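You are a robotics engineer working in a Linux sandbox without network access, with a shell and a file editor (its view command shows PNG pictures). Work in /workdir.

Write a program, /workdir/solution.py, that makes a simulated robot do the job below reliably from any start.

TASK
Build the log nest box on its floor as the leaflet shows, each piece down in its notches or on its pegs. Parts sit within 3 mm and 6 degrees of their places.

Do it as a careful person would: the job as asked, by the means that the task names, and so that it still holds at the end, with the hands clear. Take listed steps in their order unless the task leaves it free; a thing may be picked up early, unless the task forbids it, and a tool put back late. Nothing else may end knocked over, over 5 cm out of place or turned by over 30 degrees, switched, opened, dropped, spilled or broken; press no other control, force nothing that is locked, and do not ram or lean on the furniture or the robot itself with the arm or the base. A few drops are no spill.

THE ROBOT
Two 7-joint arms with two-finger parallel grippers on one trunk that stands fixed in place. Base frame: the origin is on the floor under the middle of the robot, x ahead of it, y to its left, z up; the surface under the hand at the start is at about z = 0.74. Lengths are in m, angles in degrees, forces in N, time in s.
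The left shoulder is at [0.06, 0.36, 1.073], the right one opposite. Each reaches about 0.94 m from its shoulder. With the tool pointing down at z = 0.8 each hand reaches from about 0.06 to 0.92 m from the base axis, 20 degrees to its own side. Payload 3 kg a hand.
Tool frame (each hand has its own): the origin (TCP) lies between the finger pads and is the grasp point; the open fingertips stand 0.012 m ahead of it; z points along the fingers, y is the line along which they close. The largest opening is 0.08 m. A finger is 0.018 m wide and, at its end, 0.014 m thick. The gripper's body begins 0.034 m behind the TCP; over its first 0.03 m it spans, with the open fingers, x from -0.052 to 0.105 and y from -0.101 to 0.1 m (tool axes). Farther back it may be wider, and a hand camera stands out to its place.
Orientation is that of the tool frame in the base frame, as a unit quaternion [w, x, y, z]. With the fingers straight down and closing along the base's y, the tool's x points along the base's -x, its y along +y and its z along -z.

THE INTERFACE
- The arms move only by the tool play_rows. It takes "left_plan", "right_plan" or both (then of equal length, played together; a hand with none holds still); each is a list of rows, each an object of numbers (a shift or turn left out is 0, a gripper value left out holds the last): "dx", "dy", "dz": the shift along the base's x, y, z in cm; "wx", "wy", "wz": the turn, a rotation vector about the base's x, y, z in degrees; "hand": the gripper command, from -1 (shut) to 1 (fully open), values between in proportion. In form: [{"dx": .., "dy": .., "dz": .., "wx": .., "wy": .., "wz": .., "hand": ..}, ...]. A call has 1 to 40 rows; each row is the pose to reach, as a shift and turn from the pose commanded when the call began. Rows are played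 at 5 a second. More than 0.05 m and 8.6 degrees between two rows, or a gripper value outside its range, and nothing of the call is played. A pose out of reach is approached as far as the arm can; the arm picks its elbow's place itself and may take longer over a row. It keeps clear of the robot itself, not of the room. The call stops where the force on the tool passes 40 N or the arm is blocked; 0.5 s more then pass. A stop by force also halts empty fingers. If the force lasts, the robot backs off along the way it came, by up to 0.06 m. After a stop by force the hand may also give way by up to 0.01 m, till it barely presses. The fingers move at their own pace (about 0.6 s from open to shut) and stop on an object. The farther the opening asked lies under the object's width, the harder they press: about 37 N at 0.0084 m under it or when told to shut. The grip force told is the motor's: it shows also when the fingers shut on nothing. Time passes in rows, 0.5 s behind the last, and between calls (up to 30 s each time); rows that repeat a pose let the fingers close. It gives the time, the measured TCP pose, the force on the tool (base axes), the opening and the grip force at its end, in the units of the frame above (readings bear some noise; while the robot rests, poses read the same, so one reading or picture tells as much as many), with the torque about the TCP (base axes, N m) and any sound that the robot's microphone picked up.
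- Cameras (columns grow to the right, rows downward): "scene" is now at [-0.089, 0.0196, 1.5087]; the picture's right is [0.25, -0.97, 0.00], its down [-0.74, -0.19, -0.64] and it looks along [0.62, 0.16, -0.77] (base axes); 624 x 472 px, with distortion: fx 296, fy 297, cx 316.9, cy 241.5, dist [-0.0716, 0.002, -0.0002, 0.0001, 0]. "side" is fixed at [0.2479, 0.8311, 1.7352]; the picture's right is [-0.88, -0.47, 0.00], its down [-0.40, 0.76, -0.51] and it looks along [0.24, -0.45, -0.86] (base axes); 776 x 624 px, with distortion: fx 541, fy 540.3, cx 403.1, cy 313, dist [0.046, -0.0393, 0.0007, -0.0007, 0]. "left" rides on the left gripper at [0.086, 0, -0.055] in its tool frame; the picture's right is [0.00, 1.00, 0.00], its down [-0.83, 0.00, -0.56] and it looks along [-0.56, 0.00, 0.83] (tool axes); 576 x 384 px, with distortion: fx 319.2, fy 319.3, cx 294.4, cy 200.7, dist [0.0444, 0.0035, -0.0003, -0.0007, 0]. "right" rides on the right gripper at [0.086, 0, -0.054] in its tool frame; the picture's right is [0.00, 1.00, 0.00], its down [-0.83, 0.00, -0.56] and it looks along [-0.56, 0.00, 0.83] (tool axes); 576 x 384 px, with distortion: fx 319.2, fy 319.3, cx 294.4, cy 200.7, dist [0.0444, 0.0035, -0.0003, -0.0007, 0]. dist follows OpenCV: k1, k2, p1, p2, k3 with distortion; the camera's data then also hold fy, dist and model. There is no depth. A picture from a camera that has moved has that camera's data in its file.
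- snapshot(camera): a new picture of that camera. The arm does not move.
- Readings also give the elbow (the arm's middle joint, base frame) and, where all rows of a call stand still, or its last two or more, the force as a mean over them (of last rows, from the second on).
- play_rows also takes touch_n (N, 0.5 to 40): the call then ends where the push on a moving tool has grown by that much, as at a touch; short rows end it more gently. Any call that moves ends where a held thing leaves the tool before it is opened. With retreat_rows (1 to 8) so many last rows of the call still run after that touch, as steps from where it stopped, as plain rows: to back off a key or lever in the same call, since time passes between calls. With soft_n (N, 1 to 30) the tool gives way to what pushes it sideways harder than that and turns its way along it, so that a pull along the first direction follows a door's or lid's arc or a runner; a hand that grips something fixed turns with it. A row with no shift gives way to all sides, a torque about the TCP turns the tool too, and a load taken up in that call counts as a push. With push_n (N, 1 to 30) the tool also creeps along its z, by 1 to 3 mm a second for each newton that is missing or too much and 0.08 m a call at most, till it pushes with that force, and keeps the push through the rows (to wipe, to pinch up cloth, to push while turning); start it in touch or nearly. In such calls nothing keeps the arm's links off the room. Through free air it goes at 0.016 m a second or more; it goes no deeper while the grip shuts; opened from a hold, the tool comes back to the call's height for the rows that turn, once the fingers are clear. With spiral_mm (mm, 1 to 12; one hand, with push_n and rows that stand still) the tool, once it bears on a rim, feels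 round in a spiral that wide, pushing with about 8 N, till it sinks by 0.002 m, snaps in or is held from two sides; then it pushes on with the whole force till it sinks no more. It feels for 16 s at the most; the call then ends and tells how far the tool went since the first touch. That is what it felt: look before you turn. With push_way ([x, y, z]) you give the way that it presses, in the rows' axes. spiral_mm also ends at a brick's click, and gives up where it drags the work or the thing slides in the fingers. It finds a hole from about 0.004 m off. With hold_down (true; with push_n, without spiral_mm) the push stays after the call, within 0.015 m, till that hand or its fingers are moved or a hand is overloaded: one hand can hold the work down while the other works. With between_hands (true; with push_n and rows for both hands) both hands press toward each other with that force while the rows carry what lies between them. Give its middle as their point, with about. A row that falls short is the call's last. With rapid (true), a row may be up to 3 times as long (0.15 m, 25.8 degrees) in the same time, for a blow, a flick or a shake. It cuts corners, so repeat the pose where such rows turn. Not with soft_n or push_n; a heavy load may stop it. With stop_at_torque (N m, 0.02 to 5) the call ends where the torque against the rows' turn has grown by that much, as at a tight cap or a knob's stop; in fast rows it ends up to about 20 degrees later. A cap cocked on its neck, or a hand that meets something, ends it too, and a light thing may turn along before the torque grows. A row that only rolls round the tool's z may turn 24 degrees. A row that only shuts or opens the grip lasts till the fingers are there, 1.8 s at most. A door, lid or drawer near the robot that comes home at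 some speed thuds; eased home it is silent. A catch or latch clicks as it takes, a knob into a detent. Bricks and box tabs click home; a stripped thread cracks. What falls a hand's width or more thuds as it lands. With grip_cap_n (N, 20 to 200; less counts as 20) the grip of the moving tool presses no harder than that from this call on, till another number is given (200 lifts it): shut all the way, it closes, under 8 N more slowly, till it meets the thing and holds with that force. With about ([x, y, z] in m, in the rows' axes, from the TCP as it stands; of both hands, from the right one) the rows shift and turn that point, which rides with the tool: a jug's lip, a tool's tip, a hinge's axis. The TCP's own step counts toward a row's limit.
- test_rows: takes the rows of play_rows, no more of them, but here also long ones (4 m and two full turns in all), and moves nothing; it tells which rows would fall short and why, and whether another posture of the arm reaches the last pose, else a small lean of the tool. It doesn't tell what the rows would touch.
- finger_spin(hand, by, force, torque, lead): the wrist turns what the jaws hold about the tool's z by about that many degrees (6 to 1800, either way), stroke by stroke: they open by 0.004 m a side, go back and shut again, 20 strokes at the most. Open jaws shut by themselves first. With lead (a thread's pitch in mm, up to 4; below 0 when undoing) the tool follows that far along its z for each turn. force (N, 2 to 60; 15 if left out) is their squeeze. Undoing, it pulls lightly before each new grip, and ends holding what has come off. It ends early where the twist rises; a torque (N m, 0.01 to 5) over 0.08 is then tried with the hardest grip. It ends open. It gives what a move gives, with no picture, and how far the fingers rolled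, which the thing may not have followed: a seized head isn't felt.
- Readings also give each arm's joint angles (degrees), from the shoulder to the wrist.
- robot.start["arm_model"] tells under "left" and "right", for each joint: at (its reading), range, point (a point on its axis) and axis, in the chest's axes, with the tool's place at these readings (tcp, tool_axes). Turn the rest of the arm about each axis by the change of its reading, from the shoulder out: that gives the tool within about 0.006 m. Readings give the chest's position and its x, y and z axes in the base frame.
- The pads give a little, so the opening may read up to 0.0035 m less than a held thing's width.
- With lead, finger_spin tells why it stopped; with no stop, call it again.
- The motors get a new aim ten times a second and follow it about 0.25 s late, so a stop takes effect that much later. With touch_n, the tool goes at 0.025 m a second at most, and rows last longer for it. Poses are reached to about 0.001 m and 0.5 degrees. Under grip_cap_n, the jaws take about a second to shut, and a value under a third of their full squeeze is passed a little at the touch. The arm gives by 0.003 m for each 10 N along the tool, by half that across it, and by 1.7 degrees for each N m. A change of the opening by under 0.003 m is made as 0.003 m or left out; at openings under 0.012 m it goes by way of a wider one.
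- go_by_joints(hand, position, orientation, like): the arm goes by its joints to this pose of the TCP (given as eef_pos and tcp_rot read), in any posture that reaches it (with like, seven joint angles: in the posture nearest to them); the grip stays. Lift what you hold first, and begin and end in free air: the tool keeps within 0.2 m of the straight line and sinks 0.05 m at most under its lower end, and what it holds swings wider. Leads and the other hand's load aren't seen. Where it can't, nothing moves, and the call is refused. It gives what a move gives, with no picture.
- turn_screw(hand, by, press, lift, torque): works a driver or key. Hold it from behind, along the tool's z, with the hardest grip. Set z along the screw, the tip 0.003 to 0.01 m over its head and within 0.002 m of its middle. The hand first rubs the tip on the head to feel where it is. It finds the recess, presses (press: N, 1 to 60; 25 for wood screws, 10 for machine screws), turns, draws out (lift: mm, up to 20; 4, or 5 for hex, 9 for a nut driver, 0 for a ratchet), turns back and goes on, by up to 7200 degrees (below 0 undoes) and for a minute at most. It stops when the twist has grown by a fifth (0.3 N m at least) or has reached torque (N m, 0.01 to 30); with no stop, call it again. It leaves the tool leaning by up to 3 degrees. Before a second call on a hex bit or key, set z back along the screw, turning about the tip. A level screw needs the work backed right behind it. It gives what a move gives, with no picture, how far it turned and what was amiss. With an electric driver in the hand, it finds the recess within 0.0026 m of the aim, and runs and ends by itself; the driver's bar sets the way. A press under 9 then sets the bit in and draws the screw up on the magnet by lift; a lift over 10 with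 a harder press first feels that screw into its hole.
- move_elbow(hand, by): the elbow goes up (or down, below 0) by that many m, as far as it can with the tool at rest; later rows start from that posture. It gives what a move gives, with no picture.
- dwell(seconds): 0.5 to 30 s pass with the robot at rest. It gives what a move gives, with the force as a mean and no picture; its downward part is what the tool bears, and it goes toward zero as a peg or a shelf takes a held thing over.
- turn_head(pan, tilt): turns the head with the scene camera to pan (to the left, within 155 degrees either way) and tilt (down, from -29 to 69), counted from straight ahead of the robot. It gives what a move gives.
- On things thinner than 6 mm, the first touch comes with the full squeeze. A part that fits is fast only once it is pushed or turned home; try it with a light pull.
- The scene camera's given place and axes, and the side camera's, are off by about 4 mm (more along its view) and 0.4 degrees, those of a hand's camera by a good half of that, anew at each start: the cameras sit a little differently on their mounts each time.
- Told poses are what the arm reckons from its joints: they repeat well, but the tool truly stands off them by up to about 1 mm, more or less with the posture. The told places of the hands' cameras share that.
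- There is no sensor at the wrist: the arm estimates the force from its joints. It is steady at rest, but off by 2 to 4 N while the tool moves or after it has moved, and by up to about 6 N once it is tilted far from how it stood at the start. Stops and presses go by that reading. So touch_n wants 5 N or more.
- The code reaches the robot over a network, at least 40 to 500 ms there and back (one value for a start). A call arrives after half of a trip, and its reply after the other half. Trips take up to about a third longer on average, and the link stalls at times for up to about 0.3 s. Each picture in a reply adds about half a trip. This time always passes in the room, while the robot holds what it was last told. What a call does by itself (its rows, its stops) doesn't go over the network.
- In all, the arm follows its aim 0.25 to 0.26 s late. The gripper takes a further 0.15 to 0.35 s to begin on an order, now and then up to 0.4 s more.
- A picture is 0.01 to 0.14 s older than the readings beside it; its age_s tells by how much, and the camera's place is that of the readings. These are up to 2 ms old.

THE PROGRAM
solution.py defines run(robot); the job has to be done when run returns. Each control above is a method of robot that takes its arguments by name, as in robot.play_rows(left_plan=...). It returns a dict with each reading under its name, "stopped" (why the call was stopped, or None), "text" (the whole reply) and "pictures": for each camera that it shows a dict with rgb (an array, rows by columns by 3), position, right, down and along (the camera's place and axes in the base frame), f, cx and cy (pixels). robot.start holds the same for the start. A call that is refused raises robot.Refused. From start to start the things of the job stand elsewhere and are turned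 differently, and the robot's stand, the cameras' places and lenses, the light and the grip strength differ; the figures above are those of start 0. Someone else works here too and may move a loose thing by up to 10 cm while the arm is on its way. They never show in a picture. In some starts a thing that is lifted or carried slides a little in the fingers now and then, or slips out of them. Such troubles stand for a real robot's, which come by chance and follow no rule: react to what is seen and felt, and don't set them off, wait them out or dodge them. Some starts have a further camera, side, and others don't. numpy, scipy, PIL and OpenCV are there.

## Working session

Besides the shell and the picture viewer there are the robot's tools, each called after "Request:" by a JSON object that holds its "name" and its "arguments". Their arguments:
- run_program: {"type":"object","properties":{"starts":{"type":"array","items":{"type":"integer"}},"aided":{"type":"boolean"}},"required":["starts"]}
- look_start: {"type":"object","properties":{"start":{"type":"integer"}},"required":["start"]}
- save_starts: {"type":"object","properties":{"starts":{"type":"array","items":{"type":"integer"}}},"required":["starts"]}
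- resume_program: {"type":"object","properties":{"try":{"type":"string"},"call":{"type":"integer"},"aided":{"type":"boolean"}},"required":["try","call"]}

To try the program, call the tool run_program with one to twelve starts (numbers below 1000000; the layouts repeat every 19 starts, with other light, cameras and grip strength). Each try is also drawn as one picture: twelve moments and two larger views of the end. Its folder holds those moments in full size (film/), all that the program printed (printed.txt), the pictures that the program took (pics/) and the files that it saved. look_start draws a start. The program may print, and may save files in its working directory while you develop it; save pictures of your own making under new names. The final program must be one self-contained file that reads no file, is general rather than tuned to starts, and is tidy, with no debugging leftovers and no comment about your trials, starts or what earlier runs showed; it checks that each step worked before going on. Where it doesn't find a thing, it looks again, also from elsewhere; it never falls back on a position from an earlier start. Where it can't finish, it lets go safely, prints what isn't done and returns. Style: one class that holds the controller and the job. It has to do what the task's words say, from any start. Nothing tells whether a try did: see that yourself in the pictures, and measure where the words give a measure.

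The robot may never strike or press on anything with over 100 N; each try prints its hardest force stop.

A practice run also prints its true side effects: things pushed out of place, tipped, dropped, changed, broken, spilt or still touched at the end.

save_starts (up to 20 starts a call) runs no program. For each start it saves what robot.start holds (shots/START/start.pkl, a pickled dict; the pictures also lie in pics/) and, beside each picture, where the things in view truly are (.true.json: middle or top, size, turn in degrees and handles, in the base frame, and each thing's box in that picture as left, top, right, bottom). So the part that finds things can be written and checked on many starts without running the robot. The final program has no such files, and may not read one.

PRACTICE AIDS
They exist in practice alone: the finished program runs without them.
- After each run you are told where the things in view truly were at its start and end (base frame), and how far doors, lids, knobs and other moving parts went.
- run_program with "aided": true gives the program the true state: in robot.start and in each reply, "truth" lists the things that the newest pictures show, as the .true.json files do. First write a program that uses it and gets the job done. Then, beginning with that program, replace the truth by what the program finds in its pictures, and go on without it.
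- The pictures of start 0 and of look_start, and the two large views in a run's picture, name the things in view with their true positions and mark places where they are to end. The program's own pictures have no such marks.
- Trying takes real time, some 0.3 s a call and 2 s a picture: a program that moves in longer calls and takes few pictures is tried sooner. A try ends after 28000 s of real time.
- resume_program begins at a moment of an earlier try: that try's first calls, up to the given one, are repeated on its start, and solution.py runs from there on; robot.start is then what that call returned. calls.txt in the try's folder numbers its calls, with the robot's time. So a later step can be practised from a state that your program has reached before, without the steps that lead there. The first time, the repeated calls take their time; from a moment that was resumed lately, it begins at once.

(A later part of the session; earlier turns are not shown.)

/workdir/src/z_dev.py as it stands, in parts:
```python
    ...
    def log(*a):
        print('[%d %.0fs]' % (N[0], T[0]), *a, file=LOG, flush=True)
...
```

Request:
{"name": "run_program", "arguments": {"starts": [0,1]}}

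```text
start 0: the program ran to its end; ended at 712 s after 346 calls; force stops 0; side effects: none; picture: runs/009_start0/film.png
truly, at the start (base frame, m): nest box floor middle [0.543, 0.223, 0.755], turned -179.0 degrees; long notched log middle [0.367, 0.389, 0.751], turned -95.0 degrees; long notched log middle [0.431, 0.433, 0.751], turned -92.0 degrees; short notched log middle [0.413, 0.009, 0.751], turned 53.0 degrees; short notched log middle [0.758, -0.043, 0.751], turned -83.0 degrees; long notched log middle [0.482, 0.431, 0.751], turned -84.0 degrees; long notched log middle [0.538, 0.451, 0.751], turned -87.0 degrees; short notched log middle [0.5, 0.0, 0.751], turned 93.0 degrees; short notched log middle [0.562, -0.006, 0.751], turned -94.0 degrees; long notched log middle [0.585, 0.435, 0.751], turned -90.0 degrees; long notched log middle [0.636, 0.469, 0.751], turned 81.0 degrees; short notched log middle [0.513, -0.269, 0.751], turned -1.0 degrees; short notched log middle [0.621, 0.003, 0.751], turned -98.0 degrees; long notched log middle [0.685, 0.435, 0.751], turned -90.0 degrees; long notched log middle [0.767, 0.409, 0.751], turned 116.0 degrees; holed gable middle [0.468, -0.116, 0.771], turned -88.0 degrees
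truly, at the end (base frame, m): nest box floor middle [0.543, 0.223, 0.755], turned -179.0 degrees; long notched log middle [0.544, 0.175, 0.771], turned 1.0 degrees; long notched log middle [0.543, 0.271, 0.771], turned -179.0 degrees; short notched log middle [0.478, 0.222, 0.782], turned 91.0 degrees; short notched log middle [0.478, 0.222, 0.827], turned -89.0 degrees; long notched log middle [0.544, 0.175, 0.793], turned 1.0 degrees; long notched log middle [0.543, 0.27, 0.838], turned -179.0 degrees; short notched log middle [0.61, 0.224, 0.782], turned 91.0 degrees; short notched log middle [0.61, 0.223, 0.804], turned -89.0 degrees; long notched log middle [0.545, 0.174, 0.838], turned 1.0 degrees; long notched log middle [0.543, 0.271, 0.815], turned -179.0 degrees; short notched log middle [0.61, 0.223, 0.827], turned -89.0 degrees; short notched log middle [0.478, 0.222, 0.804], turned -89.0 degrees; long notched log middle [0.543, 0.271, 0.793], turned -179.0 degrees; long notched log middle [0.545, 0.175, 0.815], turned -179.0 degrees; holed gable middle [0.61, 0.223, 0.869], turned -179.0 degrees
built 20 real 2793

start 1: the program ran to its end; ended at 209 s after 99 calls; force stops 0; side effects: none; picture: runs/009_start1/film.png
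truly, at the start (base frame, m): nest box floor middle [0.532, 0.249, 0.755], turned -4.0 degrees; long notched log middle [0.432, 0.498, 0.751], turned -94.0 degrees; long notched log middle [0.485, 0.485, 0.751], turned -90.0 degrees; short notched log middle [0.432, 0.02, 0.751], turned -85.0 degrees; short notched log middle [0.485, 0.021, 0.751], turned -85.0 degrees; long notched log middle [0.534, 0.482, 0.751], turned -87.0 degrees; long notched log middle [0.585, 0.485, 0.751], turned -90.0 degrees; short notched log middle [0.535, 0.049, 0.751], turned -89.0 degrees; short notched log middle [0.592, 0.04, 0.751], turned -91.0 degrees; long notched log middle [0.628, 0.529, 0.751], turned -89.0 degrees; long notched log middle [0.687, 0.453, 0.751], turned -91.0 degrees; short notched log middle [0.635, 0.035, 0.751], turned -90.0 degrees; short notched log middle [0.69, 0.004, 0.751], turned -81.0 degrees; long notched log middle [0.768, 0.474, 0.751], turned 82.0 degrees; long notched log middle [0.786, 0.631, 0.751], turned -168.0 degrees; holed gable middle [0.63, -0.245, 0.771], turned -129.0 degrees
truly, at the end (base frame, m): nest box floor middle [0.532, 0.249, 0.755], turned -4.0 degrees; long notched log middle [0.432, 0.498, 0.751], turned -94.0 degrees; long notched log middle [0.485, 0.485, 0.751], turned -90.0 degrees; short notched log middle [0.467, 0.253, 0.782], turned -94.0 degrees; short notched log middle [0.485, 0.021, 0.751], turned -85.0 degrees; long notched log middle [0.534, 0.482, 0.751], turned -87.0 degrees; long notched log middle [0.585, 0.485, 0.751], turned -90.0 degrees; short notched log middle [0.599, 0.244, 0.782], turned -94.0 degrees; short notched log middle [0.592, 0.04, 0.751], turned -91.0 degrees; long notched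 log middle [0.628, 0.529, 0.751], turned -89.0 degrees; long notched log middle [0.536, 0.297, 0.771], turned 176.0 degrees; short notched log middle [0.635, 0.035, 0.751], turned -90.0 degrees; short notched log middle [0.69, 0.004, 0.751], turned -81.0 degrees; long notched log middle [0.529, 0.201, 0.771], turned -4.0 degrees; long notched log middle [0.786, 0.631, 0.751], turned -168.0 degrees; holed gable middle [0.63, -0.245, 0.771], turned -129.0 degrees
e 1060, in run
    try: job.build()
         ~~~~~~~~~^^
  File "solution.py", line 997, in build
    self.pick(plan)
    ~~~~~~~~~^^^^^^
  File "solution.py", line 914, in pick
    raise RuntimeError(f"the {part.kind} is no longer where it was")
RuntimeError: the long log is no longer where it was

built 4 real 1055
```

View /workdir/runs/009_start0/film.png

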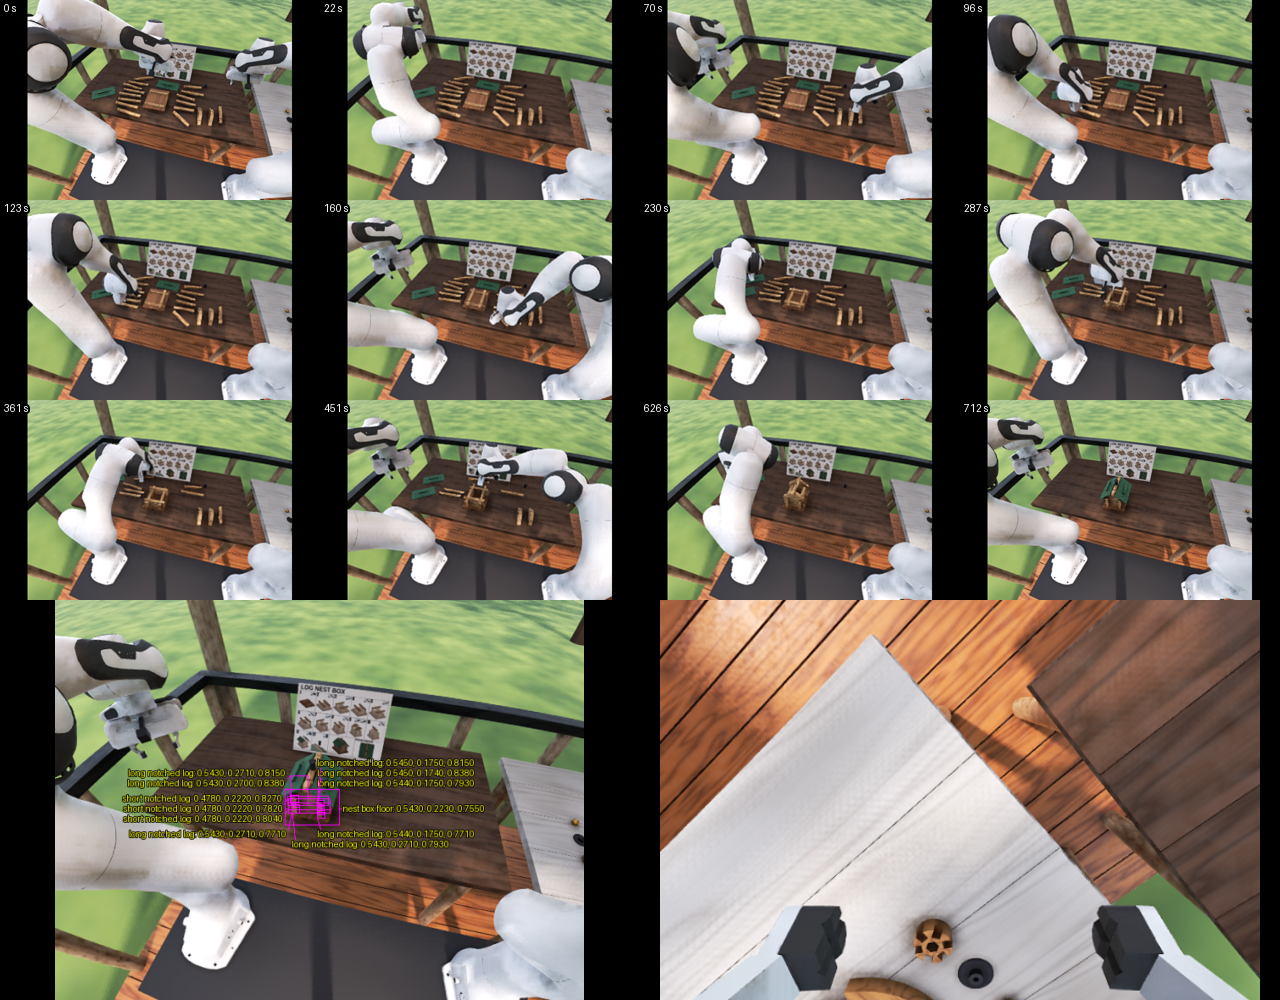

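```bash
cd /workdir; cat > dev/sumlog.py <<'E'
import sys,re
import numpy as np
def f(m): return '['+' '.join('%.1f'%float(x) for x in m.group(1).split())+']'
out=[]
for l in open(sys.argv[1]+'/log.txt'):
    l=re.sub(r'\[([-\d\. e]+)\]',f,l.rstrip()); n=re.match(r'\[(\d+) ',l)
    l=re.sub(r'^\[\d+ \d+s\] +','',l)
    if l.startswith('=='): print(' | '.join(out)); out=['%s:'%n.group(1)+re.sub(r'== step |build | log|open |cost |grip .*','',l)]
    else: out.append(re.sub(r'fit |like |amt |lower |long |short (?=log)| log','',l).replace('floor','F'))
print(' | '.join(out))
E
python3 - <<'E'
import re,numpy as np
rows=[];cur=None
for l in open('/workdir/runs/009_start0/log.txt'):
    if '== step' in l: cur=[re.sub(r'\s+',' ',' '.join(l.split()[4:9]))[:26]+' '+l.split()[-1]]; rows.append(cur)
    elif cur is not None:
        v=re.findall(r'\[([-\d\. e]+)\]',l)
        if 'fit floor' in l: continue
        if 'fit' in l: cur.append(' '.join('%.1f'%float(x) for x in v[-1].split())+' L'+l.split()[-3])
        elif 'lower' in l: cur.append('LOW '+l.split()[4]+' F '+' '.join('%.0f'%float(x) for x in v[0].split())+' e '+' '.join('%.1f'%float(x) for x in v[1].split()[:2]))
        else: cur.append(l[:80])
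for r in rows: print(' | '.join([r[0],r[2]]+r[-2:]))
E
```

```text
1 build left long log 24s | -2.0 -0.1 0.4 0.0 -0.2 -0.0 L0.67 | LOW 0.60 F 1 -2 2 e -0.1 -0.4 | -1.3 -0.8 2.4 -0.2 1.0 -0.1 L0.78
2 build left long log 11s | -0.4 -0.2 0.9 0.1 0.1 -0.0 L0.72 | LOW 1.34 F -2 0 2 e -0.1 0.3 | -1.0 0.2 3.0 -0.0 0.9 0.1 L0.81
3 build right short log 26s | -1.2 -0.2 -0.1 0.1 0.4 -0.2 L0.70 | LOW 0.19 F 1 1 -2 e -0.0 -0.5 | -0.1 -0.1 0.7 -0.4 0.4 0.0 L0.88
4 build left short log 36s | 0.1 -0.0 0.9 0.0 -0.0 0.2 L0.67 | LOW 1.20 F -1 1 1 e -0.4 0.6 | -0.8 0.1 1.9 0.1 0.8 -0.2 L0.83
5 ASIDE left roof [0.734 7s | -0.5 -0.2 0.5 0.3 0.1 -0.0 L0.87 | LOW 0.88 F -0 1 1 e 0.5 -0.1 | 0.5 -0.4 0.4 -0.0 -0.0 0.2 L0.93
5 build left long log 6s | -0.5 0.2 -0.7 -0.1 0.4 0.1 L0.63 | LOW 0.07 F -2 3 3 e 0.4 -0.1 | -0.8 -0.1 2.6 -0.4 1.0 0.1 L0.80
6 build left long log 4s | -0.1 0.0 -0.5 0.0 -0.1 0.0 L0.66 | LOW 0.18 F -0 0 2 e 0.2 0.3 | -1.6 -0.2 3.0 -0.3 1.0 -0.2 L0.80
7 build right short log 8s | 0.5 -0.0 -0.8 0.1 1.1 -0.0 L0.77 | LOW 0.73 F 0 0 2 e -0.0 -0.3 | -0.1 0.2 1.9 0.1 0.8 0.3 L0.91
8 build left short log 16s | 0.7 0.1 -0.5 -0.0 0.3 -0.2 L0.63 | LOW 0.81 F 1 2 3 e 0.3 0.1 | -1.2 -0.4 2.9 0.0 1.1 0.1 L0.78
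9 build left long log 4s | -2.2 0.1 -0.4 -0.2 0.2 0.2 L0.56 | LOW 0.87 F 1 -1 -0 e -0.4 -0.4 | -1.3 -0.6 2.9 -0.3 0.9 -0.3 L0.78
10 build left long log 4s | -1.3 -0.1 -0.3 -0.0 -0.2 0.1 L0.60 | LOW 0.30 F -2 -0 2 e 0.4 -0.3 | -1.0 -0.4 2.8 -0.4 0.9 -0.3 L0.76
11 build right short log 9s | -0.6 -0.0 -0.7 0.2 0.7 -0.4 L0.80 | LOW 0.98 F 1 -1 0 e 0.5 -0.4 | 0.4 -0.1 1.0 -0.4 0.5 0.1 L0.92
12 build right short log 1s | -1.2 0.2 -0.4 0.1 0.7 -0.3 L0.84 | LOW 0.63 F 2 -2 5 e 0.1 -0.2 | -0.7 -0.2 1.4 0.0 0.5 0.0 L0.92
13 build left long log 19s | -0.2 -0.3 0.8 0.1 0.1 -0.0 L0.67 | LOW 1.62 F 1 2 7 e -0.1 -0.0 | -1.0 -0.4 3.3 -0.3 0.9 -0.0 L0.79
14 build left long log 2s | 0.3 0.2 -0.0 -0.0 0.3 -0.0 L0.60 | LOW 0.44 F 2 -0 2 e 0.4 -0.2 | -1.4 -0.5 2.3 -0.1 0.9 -0.1 L0.82
15 build right gable [ 8s | -2.0 0.2 0.8 0.0 0.1 -0.2 L0.79 | LOW 0.07 F -1 0 0 e -0.1 -0.1 | -0.3 0.0 -0.1 -0.1 0.1 0.1 L0.90
16 build left gable [ 18s | 1.9 0.1 0.4 0.2 0.4 -0.2 L0.67 | LOW 0.08 F -2 2 2 e -0.1 0.6 | 0.3 0.1 0.2 -0.2 -0.1 0.4 L0.91
17 build left ridge [ 2s | -1.5 0.1 0.1 -0.0 0.4 0.3 L0.63 | LOW 0.58 F -1 -2 4 e -0.1 0.3 | -1.7 -0.4 3.4 -0.1 1.2 -0.0 L0.81
18 build left roof [0.509 4s | 0.0 0.0 0.0 0.1 0.1 0.0 L0.75 | LOW 1.47 F -1 -2 4 e 0.0 0.1 | 0.2 -0.2 1.5 0.0 -0.1 -0.0 L0.84
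19 build left roof [0.696 3s | -1.4 0.0 -0.3 -0.5 -0.3 -0.0 L0.80 | LOW 1.60 F 1 3 4 e 0.5 -0.5 | 0.1 -1.1 0.6 0.1 0.1 -0.2 L0.89
20 build right chimney [ 13s | -0.0 -0.6 -0.3 0.1 0.5 -0.0 L0.64 | LOW -0.29 F 1 -2 -2 e 0.5 -0.4 | -0.5 -0.3 -0.6 0.1 -0.0 -0.1 L0.85
```

```bash
cd /workdir && wc -l src/*.py && cat src/a_shapes.py src/b_vision.py
```

```text
  198 src/a_shapes.py
  287 src/b_vision.py
   69 src/c_arm.py
  171 src/d_job.py
  279 src/e_job.py
   59 src/z_dev.py
 1063 total
"""Builds the log nest box of the leaflet with two arms and their hand cameras.

Poses are 4 x 4 matrices in the base frame, in metres; shapes are drawn in millimetres.
"""
from functools import cache
from itertools import islice, product
from types import SimpleNamespace as Record

import cv2
import numpy as np
from numpy.linalg import inv, norm
from scipy.ndimage import gaussian_filter1d
from scipy.spatial import ConvexHull, cKDTree
from scipy.spatial.transform import Rotation

MM = 1e-3
TABLE = 0.74
HANDS = ("left", "right")


# ---------------------------------------------------------------- poses

def frame(x=0.0, y=0.0, z=0.0, yaw=0.0, pitch=0.0, roll=0.0):
    pose = np.eye(4)
    pose[:3, :3] = Rotation.from_euler("ZYX", [yaw, pitch, roll], degrees=True).as_matrix()
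    pose[:3, 3] = x, y, z
    return pose


def twist(motion):
    """The pose made of a shift and a rotation vector."""
    pose = frame(*motion[:3])
    pose[:3, :3] = Rotation.from_rotvec(motion[3:]).as_matrix()
    return pose


def untwist(pose):
    return np.r_[pose[:3, 3], Rotation.from_matrix(pose[:3, :3]).as_rotvec()]


def apply(pose, points):
    return points @ pose[:3, :3].T + pose[:3, 3]


def apart(a, b):
    """Distance and angle (degrees) between two poses."""
    motion = untwist(inv(a) @ b)
    return norm(motion[:3]), np.degrees(norm(motion[3:]))


def spread(x, y, z, roll, pitch, yaw):
    """How far a pose may be off along and about its own axes, from mm and degrees."""
    return np.r_[np.multiply([x, y, z], MM), np.radians([roll, pitch, yaw])]


# ---------------------------------------------------------------- shapes

def box(x0, x1, y0, y1, z0, z1):
    return np.array([[[x0, y0, z], [x1, y0, z], [x1, y1, z], [x0, y1, z]] for z in (z0, z1)], float)


def lathe(*profile):
    angle = np.linspace(0, 2 * np.pi, 20, endpoint=False)
    return np.array([np.c_[r * np.cos(angle), r * np.sin(angle), 0 * angle + z] for r, z in profile])


def prism(section, half_depth):
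    """An outline in x and z, drawn out along y."""
    return np.array([[(x, y, z) for x, z in section] for y in (-half_depth, half_depth)], float)


def peg(height):
    return lathe((3.75, 0), (3.75, height - 1.3), (2.5, height))


def log_body(length, notch, half=False):
    """Rings of a notched log along x, and the convex solids that fill it."""
    z = np.array([0, 3, 5.5, 7.5, 9, 10, 10.6, 10.9, 11])
    y = (11 ** 3 - z ** 3) ** (1 / 3)
    y, z = np.r_[y, -y[-2::-1]], np.r_[z, z[-2::-1]]
    if not half:
        y, z = np.r_[y, -y[1:-1]], np.r_[z, -z[1:-1]]
    cut = np.clip(z, -5.5, 5.5)
    flare, flat = abs(z - cut) * 2 / 5.5, 0 * z
    end = [(notch - 11.35 - flare, y, z), (notch - 11.35 + flat, y, cut), (notch + 11.35 + flat, y, cut),
           (notch + 11.35 + flare, y, z), (length / 2 - 1.5 + flat, y, z), (length / 2 + flat, 0.86 * y, 0.86 * z)]
    end = np.transpose(end, (0, 2, 1))
    rings = np.concatenate([end[::-1] * [-1, 1, 1], end])
    coarse = rings[:, ::2]
    return rings, [coarse[[0, 2]], coarse[[3, 8]], coarse[[5, 6]], coarse[[9, 11]]]


def edge_samples(rings, step):
    """Points on the edges of a lofted body: place, direction and the normals of the two faces."""
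    after = np.roll(rings, -1, axis=1)
    caps = [np.broadcast_to(np.cross(a, b).sum(0), rings[:1].shape)
            for a, b in ((after[0], rings[0]), (rings[-1], after[-1]))]
    faces = np.concatenate([caps[0], np.cross(after[:-1] - rings[1:], after[1:] - rings[:-1]), caps[1]])
    faces *= np.sign(caps[1][0, 0] @ (rings[-1] - rings[0]).mean(0))
    faces /= norm(faces, axis=2, keepdims=True) + 1e-9
    pairs = ((rings, rings[:-1]), (after, rings[1:]), (faces[:-1], faces[1:-1]),
             (faces[1:], np.roll(faces[1:-1], 1, axis=1)))
    start, end, one, other = (np.vstack([a.reshape(-1, 3), b.reshape(-1, 3)]) for a, b in pairs)
    length = norm(end - start, axis=1)
    real = (length > 1e-3) & (norm(one, axis=1) * norm(other, axis=1) > 0.5) & ((one * other).sum(1) < 0.99999)
    count = np.ceil(length / step).astype(int) * real
    i = np.repeat(np.arange(len(count)), count)
    share = (np.arange(len(i)) - (count.cumsum() - count)[i] + 0.5) / count[i]
    along = (end - start)[i]
    return (start[i] + along * share[:, None]) * MM, along / count[i, None] * MM, one[i], other[i]


def make_shape(bodies, solids, step=2.5):
    """Edge samples for fitting, convex solids for hiding, and a cloud of surface points for clearances."""
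    points, pieces, one, other = map(np.vstack, zip(*(edge_samples(rings, step) for rings in bodies)))
    low, high = points.min(0), points.max(0)
    hulls = [ConvexHull(s.reshape(-1, 3) * MM) for s in (box(*np.c_[low, high].ravel() / MM), *solids)]
    planes = [np.unique(hull.equations.round(7), axis=0) for hull in hulls]
    blend = np.array([(i, j, 30 - i - j) for i in range(31) for j in range(31 - i)]) / 30
    skin = np.vstack([points] + [(blend @ hull.points[hull.simplices]).reshape(-1, 3) for hull in hulls[1:]])
    _, sparse = np.unique(np.round(skin / (2.2 * step * MM)) @ [1e6, 1e3, 1], return_index=True)
    return Record(points=points, pieces=pieces, normals=(one, other), sharp=(one * other).sum(1) < 0.8,
                  low=low, high=high, bounds=planes[0], solids=planes[1:], cloud=skin[sparse])


def make_shapes():
    long, long_solids = log_body(188, 66)
    short, short_solids = log_body(152, 48)
    spike = peg(14) + [0, 0, 11]

    board = box(-105, 105, -85, 85, 0, 20)
    sill, sill_solids = log_body(152, 48, half=True)
    sills = [[s[..., [1, 0, 2]] + [x, 0, 20] for x in (-66, 66)] for s in (sill, *sill_solids)]

    side = [(34.4, 0), (36.65, 5.5), (59.35, 5.5), (61.6, 0), (76, 0), (76, 12.7), (13.3, 61.6), (12.2, 61.6), (11.4, 56)]
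    gable = prism(side + [(-x, z) for x, z in side[::-1]], 11)
    slope, pin = gable[:, [1, 2, 5, 6, 8]], apply(frame(52.7, 0, 30.8, pitch=38), peg(12.3))
    pins = [pin, pin * [-1, 1, 1]]

    panel = [box(-98, 98, -50, 50, 0, 6), box(-45, 45, -7, 7, 6, 19.5)]
    holes = [lathe((4.9, 0), (4.9, 6)) + [x, 0, 0] for x in (-66, 66)]
    chimney = lathe((10, 0), (10, 34), (12.5, 34.1), (12.5, 36), (0.3, 43.5))
    stand = prism([(0, 0), (125, 270), (250, 0)], 210)
    return {
        "floor": make_shape([board, *sills[0]], [board, *sum(sills[1:], [])]),
        "long log": make_shape([long], long_solids),
        "short log": make_shape([short], short_solids),
        "ridge": make_shape([long, spike], [*long_solids, spike]),
        "gable": make_shape([gable, *pins], [gable[:, [0, 8, 9, 17]], slope, slope * [-1, 1, 1], *pins]),
        "roof": make_shape(panel + holes, panel),
        "chimney": make_shape([chimney], [chimney[:2], chimney[2:]], step=1.5),
        "leaflet": make_shape([stand], [stand], step=5),
    }


SHAPES = make_shapes()


def make_part(kind, pose):
    return Record(kind=kind, shape=SHAPES[kind], pose=pose)


def resting(kind, x, y, yaw):
    """The pose of a part that stands upright on the table."""
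    return frame(x, y, TABLE - SHAPES[kind].low[2], yaw)


def heading(pose):
    return np.degrees(np.arctan2(pose[1, 0], pose[0, 0]))


def cloud_of(parts):
    return np.vstack([np.zeros((0, 3))] + [apply(part.pose, part.shape.cloud) for part in parts])


def without(parts, *left_out):
    return [part for part in parts if all(part is not other for other in left_out)]


def distance(part, other):
    return norm((part.pose - other.pose)[:2, 3])


def leaflet_steps():
    """The pieces in the leaflet's order, each with its place in the floor's frame."""
    steps = []
    for course in range(7):
        z = (31 + 11 * course) * MM
        for side in (-1, 1):
            steps.append(("short log", frame(side * 66 * MM, 0, z, 90)) if course % 2 else
                         ("long log", frame(0, side * 48 * MM, z)))
    steps += [("gable", frame(side * 66 * MM, 0, 97 * MM, 90)) for side in (-1, 1)]
    steps += [("ridge", frame(z=158.5 * MM))]
    steps += [("roof", frame(0, side * 52.7 * MM, 127.8 * MM, roll=-side * 38)) for side in (-1, 1)]
    return steps + [("chimney", frame(z=169.5 * MM))]


STEPS = leaflet_steps()


# ---------------------------------------------------------------- fitting shapes to pictures

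def make_view(picture, hand, tool, width):
    """A hand camera's picture with its lens, its told place and the pixels that the fingers leave free."""
    told = np.eye(4)
    told[:3] = np.transpose([picture[key] for key in ("right", "down", "along", "position")])
    told = twist(untwist(told))
    view = Record(hand=hand, told=told, pose=told, rgb=np.asarray(picture["rgb"]),
                  focal=np.array([picture["f"], picture.get("fy", picture["f"])]),
                  centre=np.array([picture["cx"], picture["cy"]]), dist=picture.get("dist", np.zeros(5)))
    view.light = (view.rgb / np.float32(255)) ** 1.5
    view.free = np.ones(view.rgb.shape[:2], np.uint8)
    gap = width / MM / 2
    for side, (thick, top, tip) in product((-1, 1), ((17, -8, 13), (32, -36, -8))):
        finger = box(-11, 11, side * (gap - 1), side * (gap + thick), top, tip).reshape(-1, 3) * MM
        corners = project(view, apply(tool, finger)).astype(np.int32)
        cv2.fillConvexPoly(view.free, cv2.convexHull(corners), 0)
    return view


def project(view, points):
    """Pixels of points; what lies behind the camera or far aside lands outside the picture."""
    local = apply(inv(view.pose), points)
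    x, y = (np.clip(local[..., i] / np.maximum(local[..., 2], 1e-6), -1.5, 1.5) for i in (0, 1))
    k1, k2, p1, p2, k3 = view.dist
    r = x * x + y * y
    gain = 1 + r * (k1 + r * (k2 + r * k3))
    bent = [x * gain + 2 * p1 * x * y + p2 * (r + 2 * x * x), y * gain + 2 * p2 * x * y + p1 * (r + 2 * y * y)]
    return np.stack(bent, -1) * view.focal + view.centre


def sample(image, pixels, outside=None):
    mode = cv2.BORDER_REPLICATE if outside is None else cv2.BORDER_CONSTANT
    return cv2.remap(image, pixels.astype(np.float32), None, cv2.INTER_LINEAR, borderMode=mode, borderValue=outside)


def pierces(planes, eye, points):
    """Whether the lines from the eye to the points pass through a convex solid."""
    near, far = (p @ planes[:, :3].T + planes[:, 3] + 0.2 * MM for p in (points, eye))
    with np.errstate(divide="ignore", invalid="ignore"):
        cross = near / (near - far)
    enter = np.where(near > 0, np.where(far <= 0, cross, np.inf), 0).max(1)
    leave = np.where(far > 0, np.where(near <= 0, cross, -np.inf), 1).min(1)
    return enter < leave


def in_sight(view, points, scene):
    """Indices of the points that lie in the picture, hidden by neither a finger nor a part of the scene."""
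    pixels = project(view, points)
    i = np.flatnonzero(((pixels > 4) & (pixels < np.subtract(view.free.shape[::-1], 5))).all(1))
    i = i[view.free[pixels[i, 1].astype(int), pixels[i, 0].astype(int)] > 0]
    for part in scene:
        into = inv(part.pose)
        eye, local = apply(into, view.pose[:3, 3]), apply(into, points[i])
        near = np.flatnonzero(pierces(part.shape.bounds, eye, local))
        if len(near):
            i = np.delete(i, near[np.any([pierces(s, eye, local[near]) for s in part.shape.solids], 0)])
    return i


def outline(view, part, scene):
    """Indices of the part's edge samples that should show as edges in the picture."""
    shape = part.shape
    sight = apply(inv(part.pose), view.pose[:3, 3]) - shape.points
    one, other = ((normals * sight).sum(1) > 0 for normals in shape.normals)
    i = np.flatnonzero((one != other) | (one & shape.sharp))
    return i[in_sight(view, apply(part.pose, shape.points[i]), [part] + [p for p in scene if p is not part])]


def find_edges(view, points, pieces, radius):
    """Looks across each projected edge piece for the picture's edge."""
    pixels = project(view, points)
    along = project(view, points + pieces / 2) - project(view, points - pieces / 2)
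    length = norm(along, axis=1) + 1e-9
    along /= length[:, None]
    across = along[:, ::-1] * [1, -1]
    steps = np.arange(-radius - 2, radius + 2.1, 0.5)
    lines = pixels[:, None] + across[:, None] * steps[:, None]
    profile = sum(sample(view.light, lines + k * along[:, None]) for k in (-1, 0, 1)) / 3
    slope = 2 * norm(gaussian_filter1d(profile, 1.4, axis=1, order=1), axis=2)
    peaks = (slope >= np.roll(slope, 1, 1)) & (slope > np.roll(slope, -1, 1)) & (abs(steps) <= radius)
    best = np.clip((peaks * slope * np.exp(-(steps / radius) ** 2)).argmax(1), 1, len(steps) - 2)
    row = np.arange(len(points))
    before, peak, after = (slope[row, best + k] for k in (-1, 0, 1))
    offset = steps[best] + 0.25 * np.clip((before - after) / np.minimum(before - 2 * peak + after, -1e-9), -1, 1)
    contrast = peak / (profile[row, best].mean(1) + 0.08) * peaks.any(1)
    gradient = np.stack([((project(view, points + d) - pixels) * across).sum(1) for d in np.eye(3) * 1e-5], 1) / 1e-5
    return Record(offset=offset, strength=np.clip((contrast - 0.03) / 0.12, 0, 1),
                  share=np.minimum(length / 4, 1), gradient=gradient)


def leverage(pose, points, gradient):
    """How the edge offsets change when the points move with a twist of that pose."""
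    local = gradient @ pose[:3, :3]
    return np.c_[local, np.cross(apply(inv(pose), points), local)]


def fit(views, bodies, scene, radii, mounts=None):
    """Moves bodies till their edges lie on those in the pictures, searching within ever smaller radii (pixels).

    A body is a list of parts that move as one, with the spread of its first part's pose.
    Given the cameras' mounts, it corrects these too.
    """
    spreads = [s for _, s in bodies]
    moved = np.zeros((len(bodies), 6))
    if mounts:
        spreads += [spread(3, 3, 3, 0.3, 0.3, 0.3)] * len(HANDS) + [spread(0.3, 0.3, 0.3, 0.03, 0.03, 0.03)] * len(views)
        moved = np.vstack([moved, [untwist(mounts[hand]) for hand in HANDS], np.zeros((len(views), 6))])
    trust = 1 / np.concatenate(spreads) ** 2
    for turn, radius in enumerate(radii):
        if turn % 3 == 0:
            shown = [[[(part, outline(view, part, scene)) for part in parts] for parts, _ in bodies] for view in views]
        blocks = []
        for (v, view), (b, (parts, _)) in product(enumerate(views), enumerate(bodies)):
            points = np.vstack([apply(p.pose, p.shape.points[i]) for p, i in shown[v][b]])
            if len(points) < 8:
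                continue
            edges = find_edges(view, points, np.vstack([p.shape.pieces[i] @ p.pose[:3, :3].T for p, i in shown[v][b]]), radius)
            slots, effect = [b], leverage(parts[0].pose, points, edges.gradient)
            if mounts:
                slots += [len(bodies) + HANDS.index(view.hand), len(bodies) + len(HANDS) + v]
                effect = np.hstack([effect, np.tile(-leverage(view.pose, points, edges.gradient), 2)])
            blocks.append((np.add.outer(np.multiply(slots, 6), range(6)).ravel(), effect, edges))
        step = np.zeros(moved.size)
        for power in (0, 1, 1, 2, 2, 2):
            matrix, pull = np.diag(trust), -trust * moved.ravel()
            for columns, effect, edges in blocks:
                miss = (edges.offset - effect @ step[columns]) / max(0.5, radius / 4)
                weighted = effect.T * edges.strength * edges.share / (1 + miss ** 2) ** power / max(1, radius / 3) ** 2
                matrix[np.ix_(columns, columns)] += weighted @ effect
                pull[columns] += weighted @ edges.offset
            step = np.linalg.solve(matrix, pull)
        moved += step.reshape(-1, 6)
        for (parts, _), motion in zip(bodies, step.reshape(-1, 6)):
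            shift = parts[0].pose @ twist(motion) @ inv(parts[0].pose)
            for part in parts:
                part.pose = shift @ part.pose
        if mounts:
            mounts.update(zip(HANDS, map(twist, moved[len(bodies):])))
            for view, drift in zip(views, moved[-len(views):]):
                view.pose = view.told @ mounts[view.hand] @ twist(drift)


def agreement(views, part, scene, among=None):
    """The share of the part's visible edges (or of some among them) that the pictures bear out, and their amount."""
    found = total = 0.0
    for view in views:
        i = outline(view, part, scene)
        i = i if among is None else i[among[i]]
        if len(i):
            edges = find_edges(view, apply(part.pose, part.shape.points[i]), part.shape.pieces[i] @ part.pose[:3, :3].T, 2)
            found += (edges.share * edges.strength * (abs(edges.offset) < 1.3)).sum()
            total += edges.share.sum()
    return found / max(total, 1.0), total


# ---------------------------------------------------------------- finding parts on the table

CELL = 2 * MM
GRID = np.stack(np.meshgrid(np.arange(0.12, 1.1, CELL), np.arange(-0.7, 1.08, CELL), indexing="ij"), -1)


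def grid_at(height):
    return np.dstack([GRID, np.full(GRID.shape[:2], TABLE + height * MM)])


def ramp(values, zero, one):
    return np.clip((values - zero) / (one - zero), 0, 1)


def colours(view):
    """How much each pixel looks like wood, roof, chimney, paper and bare table, judged against the table's colour."""
    tone = np.log(cv2.GaussianBlur(view.rgb.astype(np.float32), (0, 0), 0.7) + 8)
    middle = project(view, grid_at(0)[70:400:4, 130:750:4])
    spots = sample(tone, middle)[sample(view.free, middle, 0) > 0]
    tone -= np.median(spots[spots[:, 1] < np.percentile(spots[:, 1], 60)], axis=0)
    bright, red, blue = tone[..., 1], tone[..., 0] - tone[..., 1], tone[..., 2] - tone[..., 1]
    return {
        "wood": ramp(bright - 2 * blue, 0.4, 0.8) * ramp(red, -0.45, -0.3) * ramp(blue, 0.14, 0.06),
        "green": ramp(red, -0.3, -0.5) * ramp(blue, -0.3, -0.15),
        "black": ramp(blue - red, 0.15, 0.35) * ramp(bright, 0.6, 0.3) * ramp(red, -0.6, -0.45),
        "paper": cv2.morphologyEx(ramp(bright, 0.5, 0.8) * ramp(blue, -0.02, 0.08), cv2.MORPH_CLOSE, np.ones((7, 7))),
        "bare": ramp(np.hypot(red, blue), 0.22, 0.14) * ramp(bright, 0.8, 0.6),
    }


def plan_of(views, colour, height):
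    """A map of that colour on the level at that height (mm), from all views, the steep ones counting most."""
    points = grid_at(height)
    total, weights = np.zeros(GRID.shape[:2], np.float32), np.full(GRID.shape[:2], 1e-6, np.float32)
    for view in views:
        pixels, sight = project(view, points), view.pose[:3, 3] - points
        weight = sample(view.free, pixels, 0) * (sight[..., 2] / norm(sight, axis=2)) ** 8
        total += weight * sample(view.colours[colour], pixels)
        weights += weight
    return total / weights


def stencil(half_length, half_width, yaw):
    """A filter that answers to a filled rectangle (mm) with an empty surround."""
    reach = int((np.hypot(half_length, half_width) + 10) * MM / CELL)
    x, y = np.mgrid[-reach:reach + 1, -reach:reach + 1] * CELL / MM
    c, s = np.cos(np.radians(yaw)), np.sin(np.radians(yaw))
    u, v = abs(c * x + s * y) - half_length, abs(c * y - s * x) - half_width
    zones = (np.maximum(u, v) < -1, (abs(v - 6) < 3) & (u < 0), (abs(u - 6) < 3) & (v < 0))
    return sum(weight * zone / zone.sum() for weight, zone in zip((1, -0.5, -0.5), zones)).astype(np.float32)


# kind: colour, and sections as (height, half length, half width, weight)
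SECTIONS = {
    "floor": ("wood", [(15, 105, 85, 1)]),
    "long log": ("wood", [(13, 94, 11, 1)]),
    "short log": ("wood", [(13, 76, 11, 1)]),
    "gable": ("wood", [(13, 76, 11, 0.5), (44, 38, 11, 0.7)]),
    "roof": ("green", [(6, 98, 50, 1)]),
    "chimney": ("black", [(13, 8, 8, 0.5), (36, 10, 10, 0.5)]),
}


def candidates(views, kinds, least):
    """Likely upright parts of these kinds, the likeliest first."""
    plans = {key: plan_of(views, *key) for key in {(SECTIONS[k][0], s[0]) for k in kinds for s in SECTIONS[k][1]}}
    found = []
    for kind in kinds:
        colour, sections = SECTIONS[kind]
        best, yaws = np.zeros(GRID.shape[:2], np.float32), np.zeros(GRID.shape[:2])
        for yaw in range(0, 180, 180 if kind == "chimney" else 4):
            score = sum(weight * cv2.filter2D(plans[colour, height], -1, stencil(length, width, yaw))
                        for height, length, width, weight in sections)
            yaws[score > best] = yaw
            best = np.maximum(best, score)
        for i, j in np.argwhere((best > least) & (best == cv2.dilate(best, np.ones((15, 15))))):
            found.append((best[i, j], make_part(kind, resting(kind, *GRID[i, j], yaws[i, j]))))
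    return [part for _, part in sorted(found, key=lambda pair: -pair[0])]


def overlaps(part, others):
    """Whether a good share of the part stands on the ground plan of the others."""
    for other in others:
        local = apply(inv(other.pose), cloud_of([part]))[:, :2]
        if ((local > other.shape.low[:2] - 4 * MM) & (local < other.shape.high[:2] + 4 * MM)).all(1).mean() > 0.3:
            return True
    return False


def hull_of(mask, share):
    """The convex hull of a map's larger patches."""
    rims = cv2.findContours(mask.astype(np.uint8), cv2.RETR_EXTERNAL, cv2.CHAIN_APPROX_SIMPLE)[0]
    if not rims:
        raise RuntimeError("the table or the leaflet was not seen")
    least = share * max(map(cv2.contourArea, rims))
    points = np.vstack([rim for rim in rims if cv2.contourArea(rim) >= least])
    return cv2.fillConvexPoly(np.zeros(mask.shape, np.float32), cv2.convexHull(points), 1)


def find_ground(views):
    """A map of the table's top."""
    return hull_of(cv2.morphologyEx(plan_of(views, "bare", 0), cv2.MORPH_OPEN, np.ones((25, 25))) > 0.6, 0.15)


def find_leaflet(views, ground):
    """The leaflet on its stand, from the two near corners of its bright patch."""
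    paper = GRID[hull_of(plan_of(views, "paper", 2) * ground > 0.5, 0.2) > 0]
    right, left = (paper[(paper @ [1, side * 0.6]).argmin()] for side in (1, -1))
    x, y = left - right
    return make_part("leaflet", resting("leaflet", *(left + right) / 2, np.degrees(np.arctan2(-x, y))))


def cells(points):
    return tuple(np.clip(np.round((points[..., :2] - GRID[0, 0]) / CELL), 0, np.subtract(GRID.shape[:2], 1)).astype(int).T)


def likeness(views, part, scene):
    """How well the pictures bear out a part: its lengthwise edges and the others count alike."""
    lengthwise = abs(part.shape.pieces[:, 0]) > 0.99 * norm(part.shape.pieces, axis=1)
    shares = [agreement(views, part, scene, among) for among in (lengthwise, ~lengthwise)]
    return np.mean([share for share, amount in shares if amount > 4] or [0])


def best_views(views, part, count=5):
    """The views that show most of a part."""
    def shown(view):
        points = cloud_of([part])[::10]
        return len(in_sight(view, points, [])) / norm(view.pose[:3, 3] - points.mean(0))
    return sorted(views, key=shown)[-count:]
```

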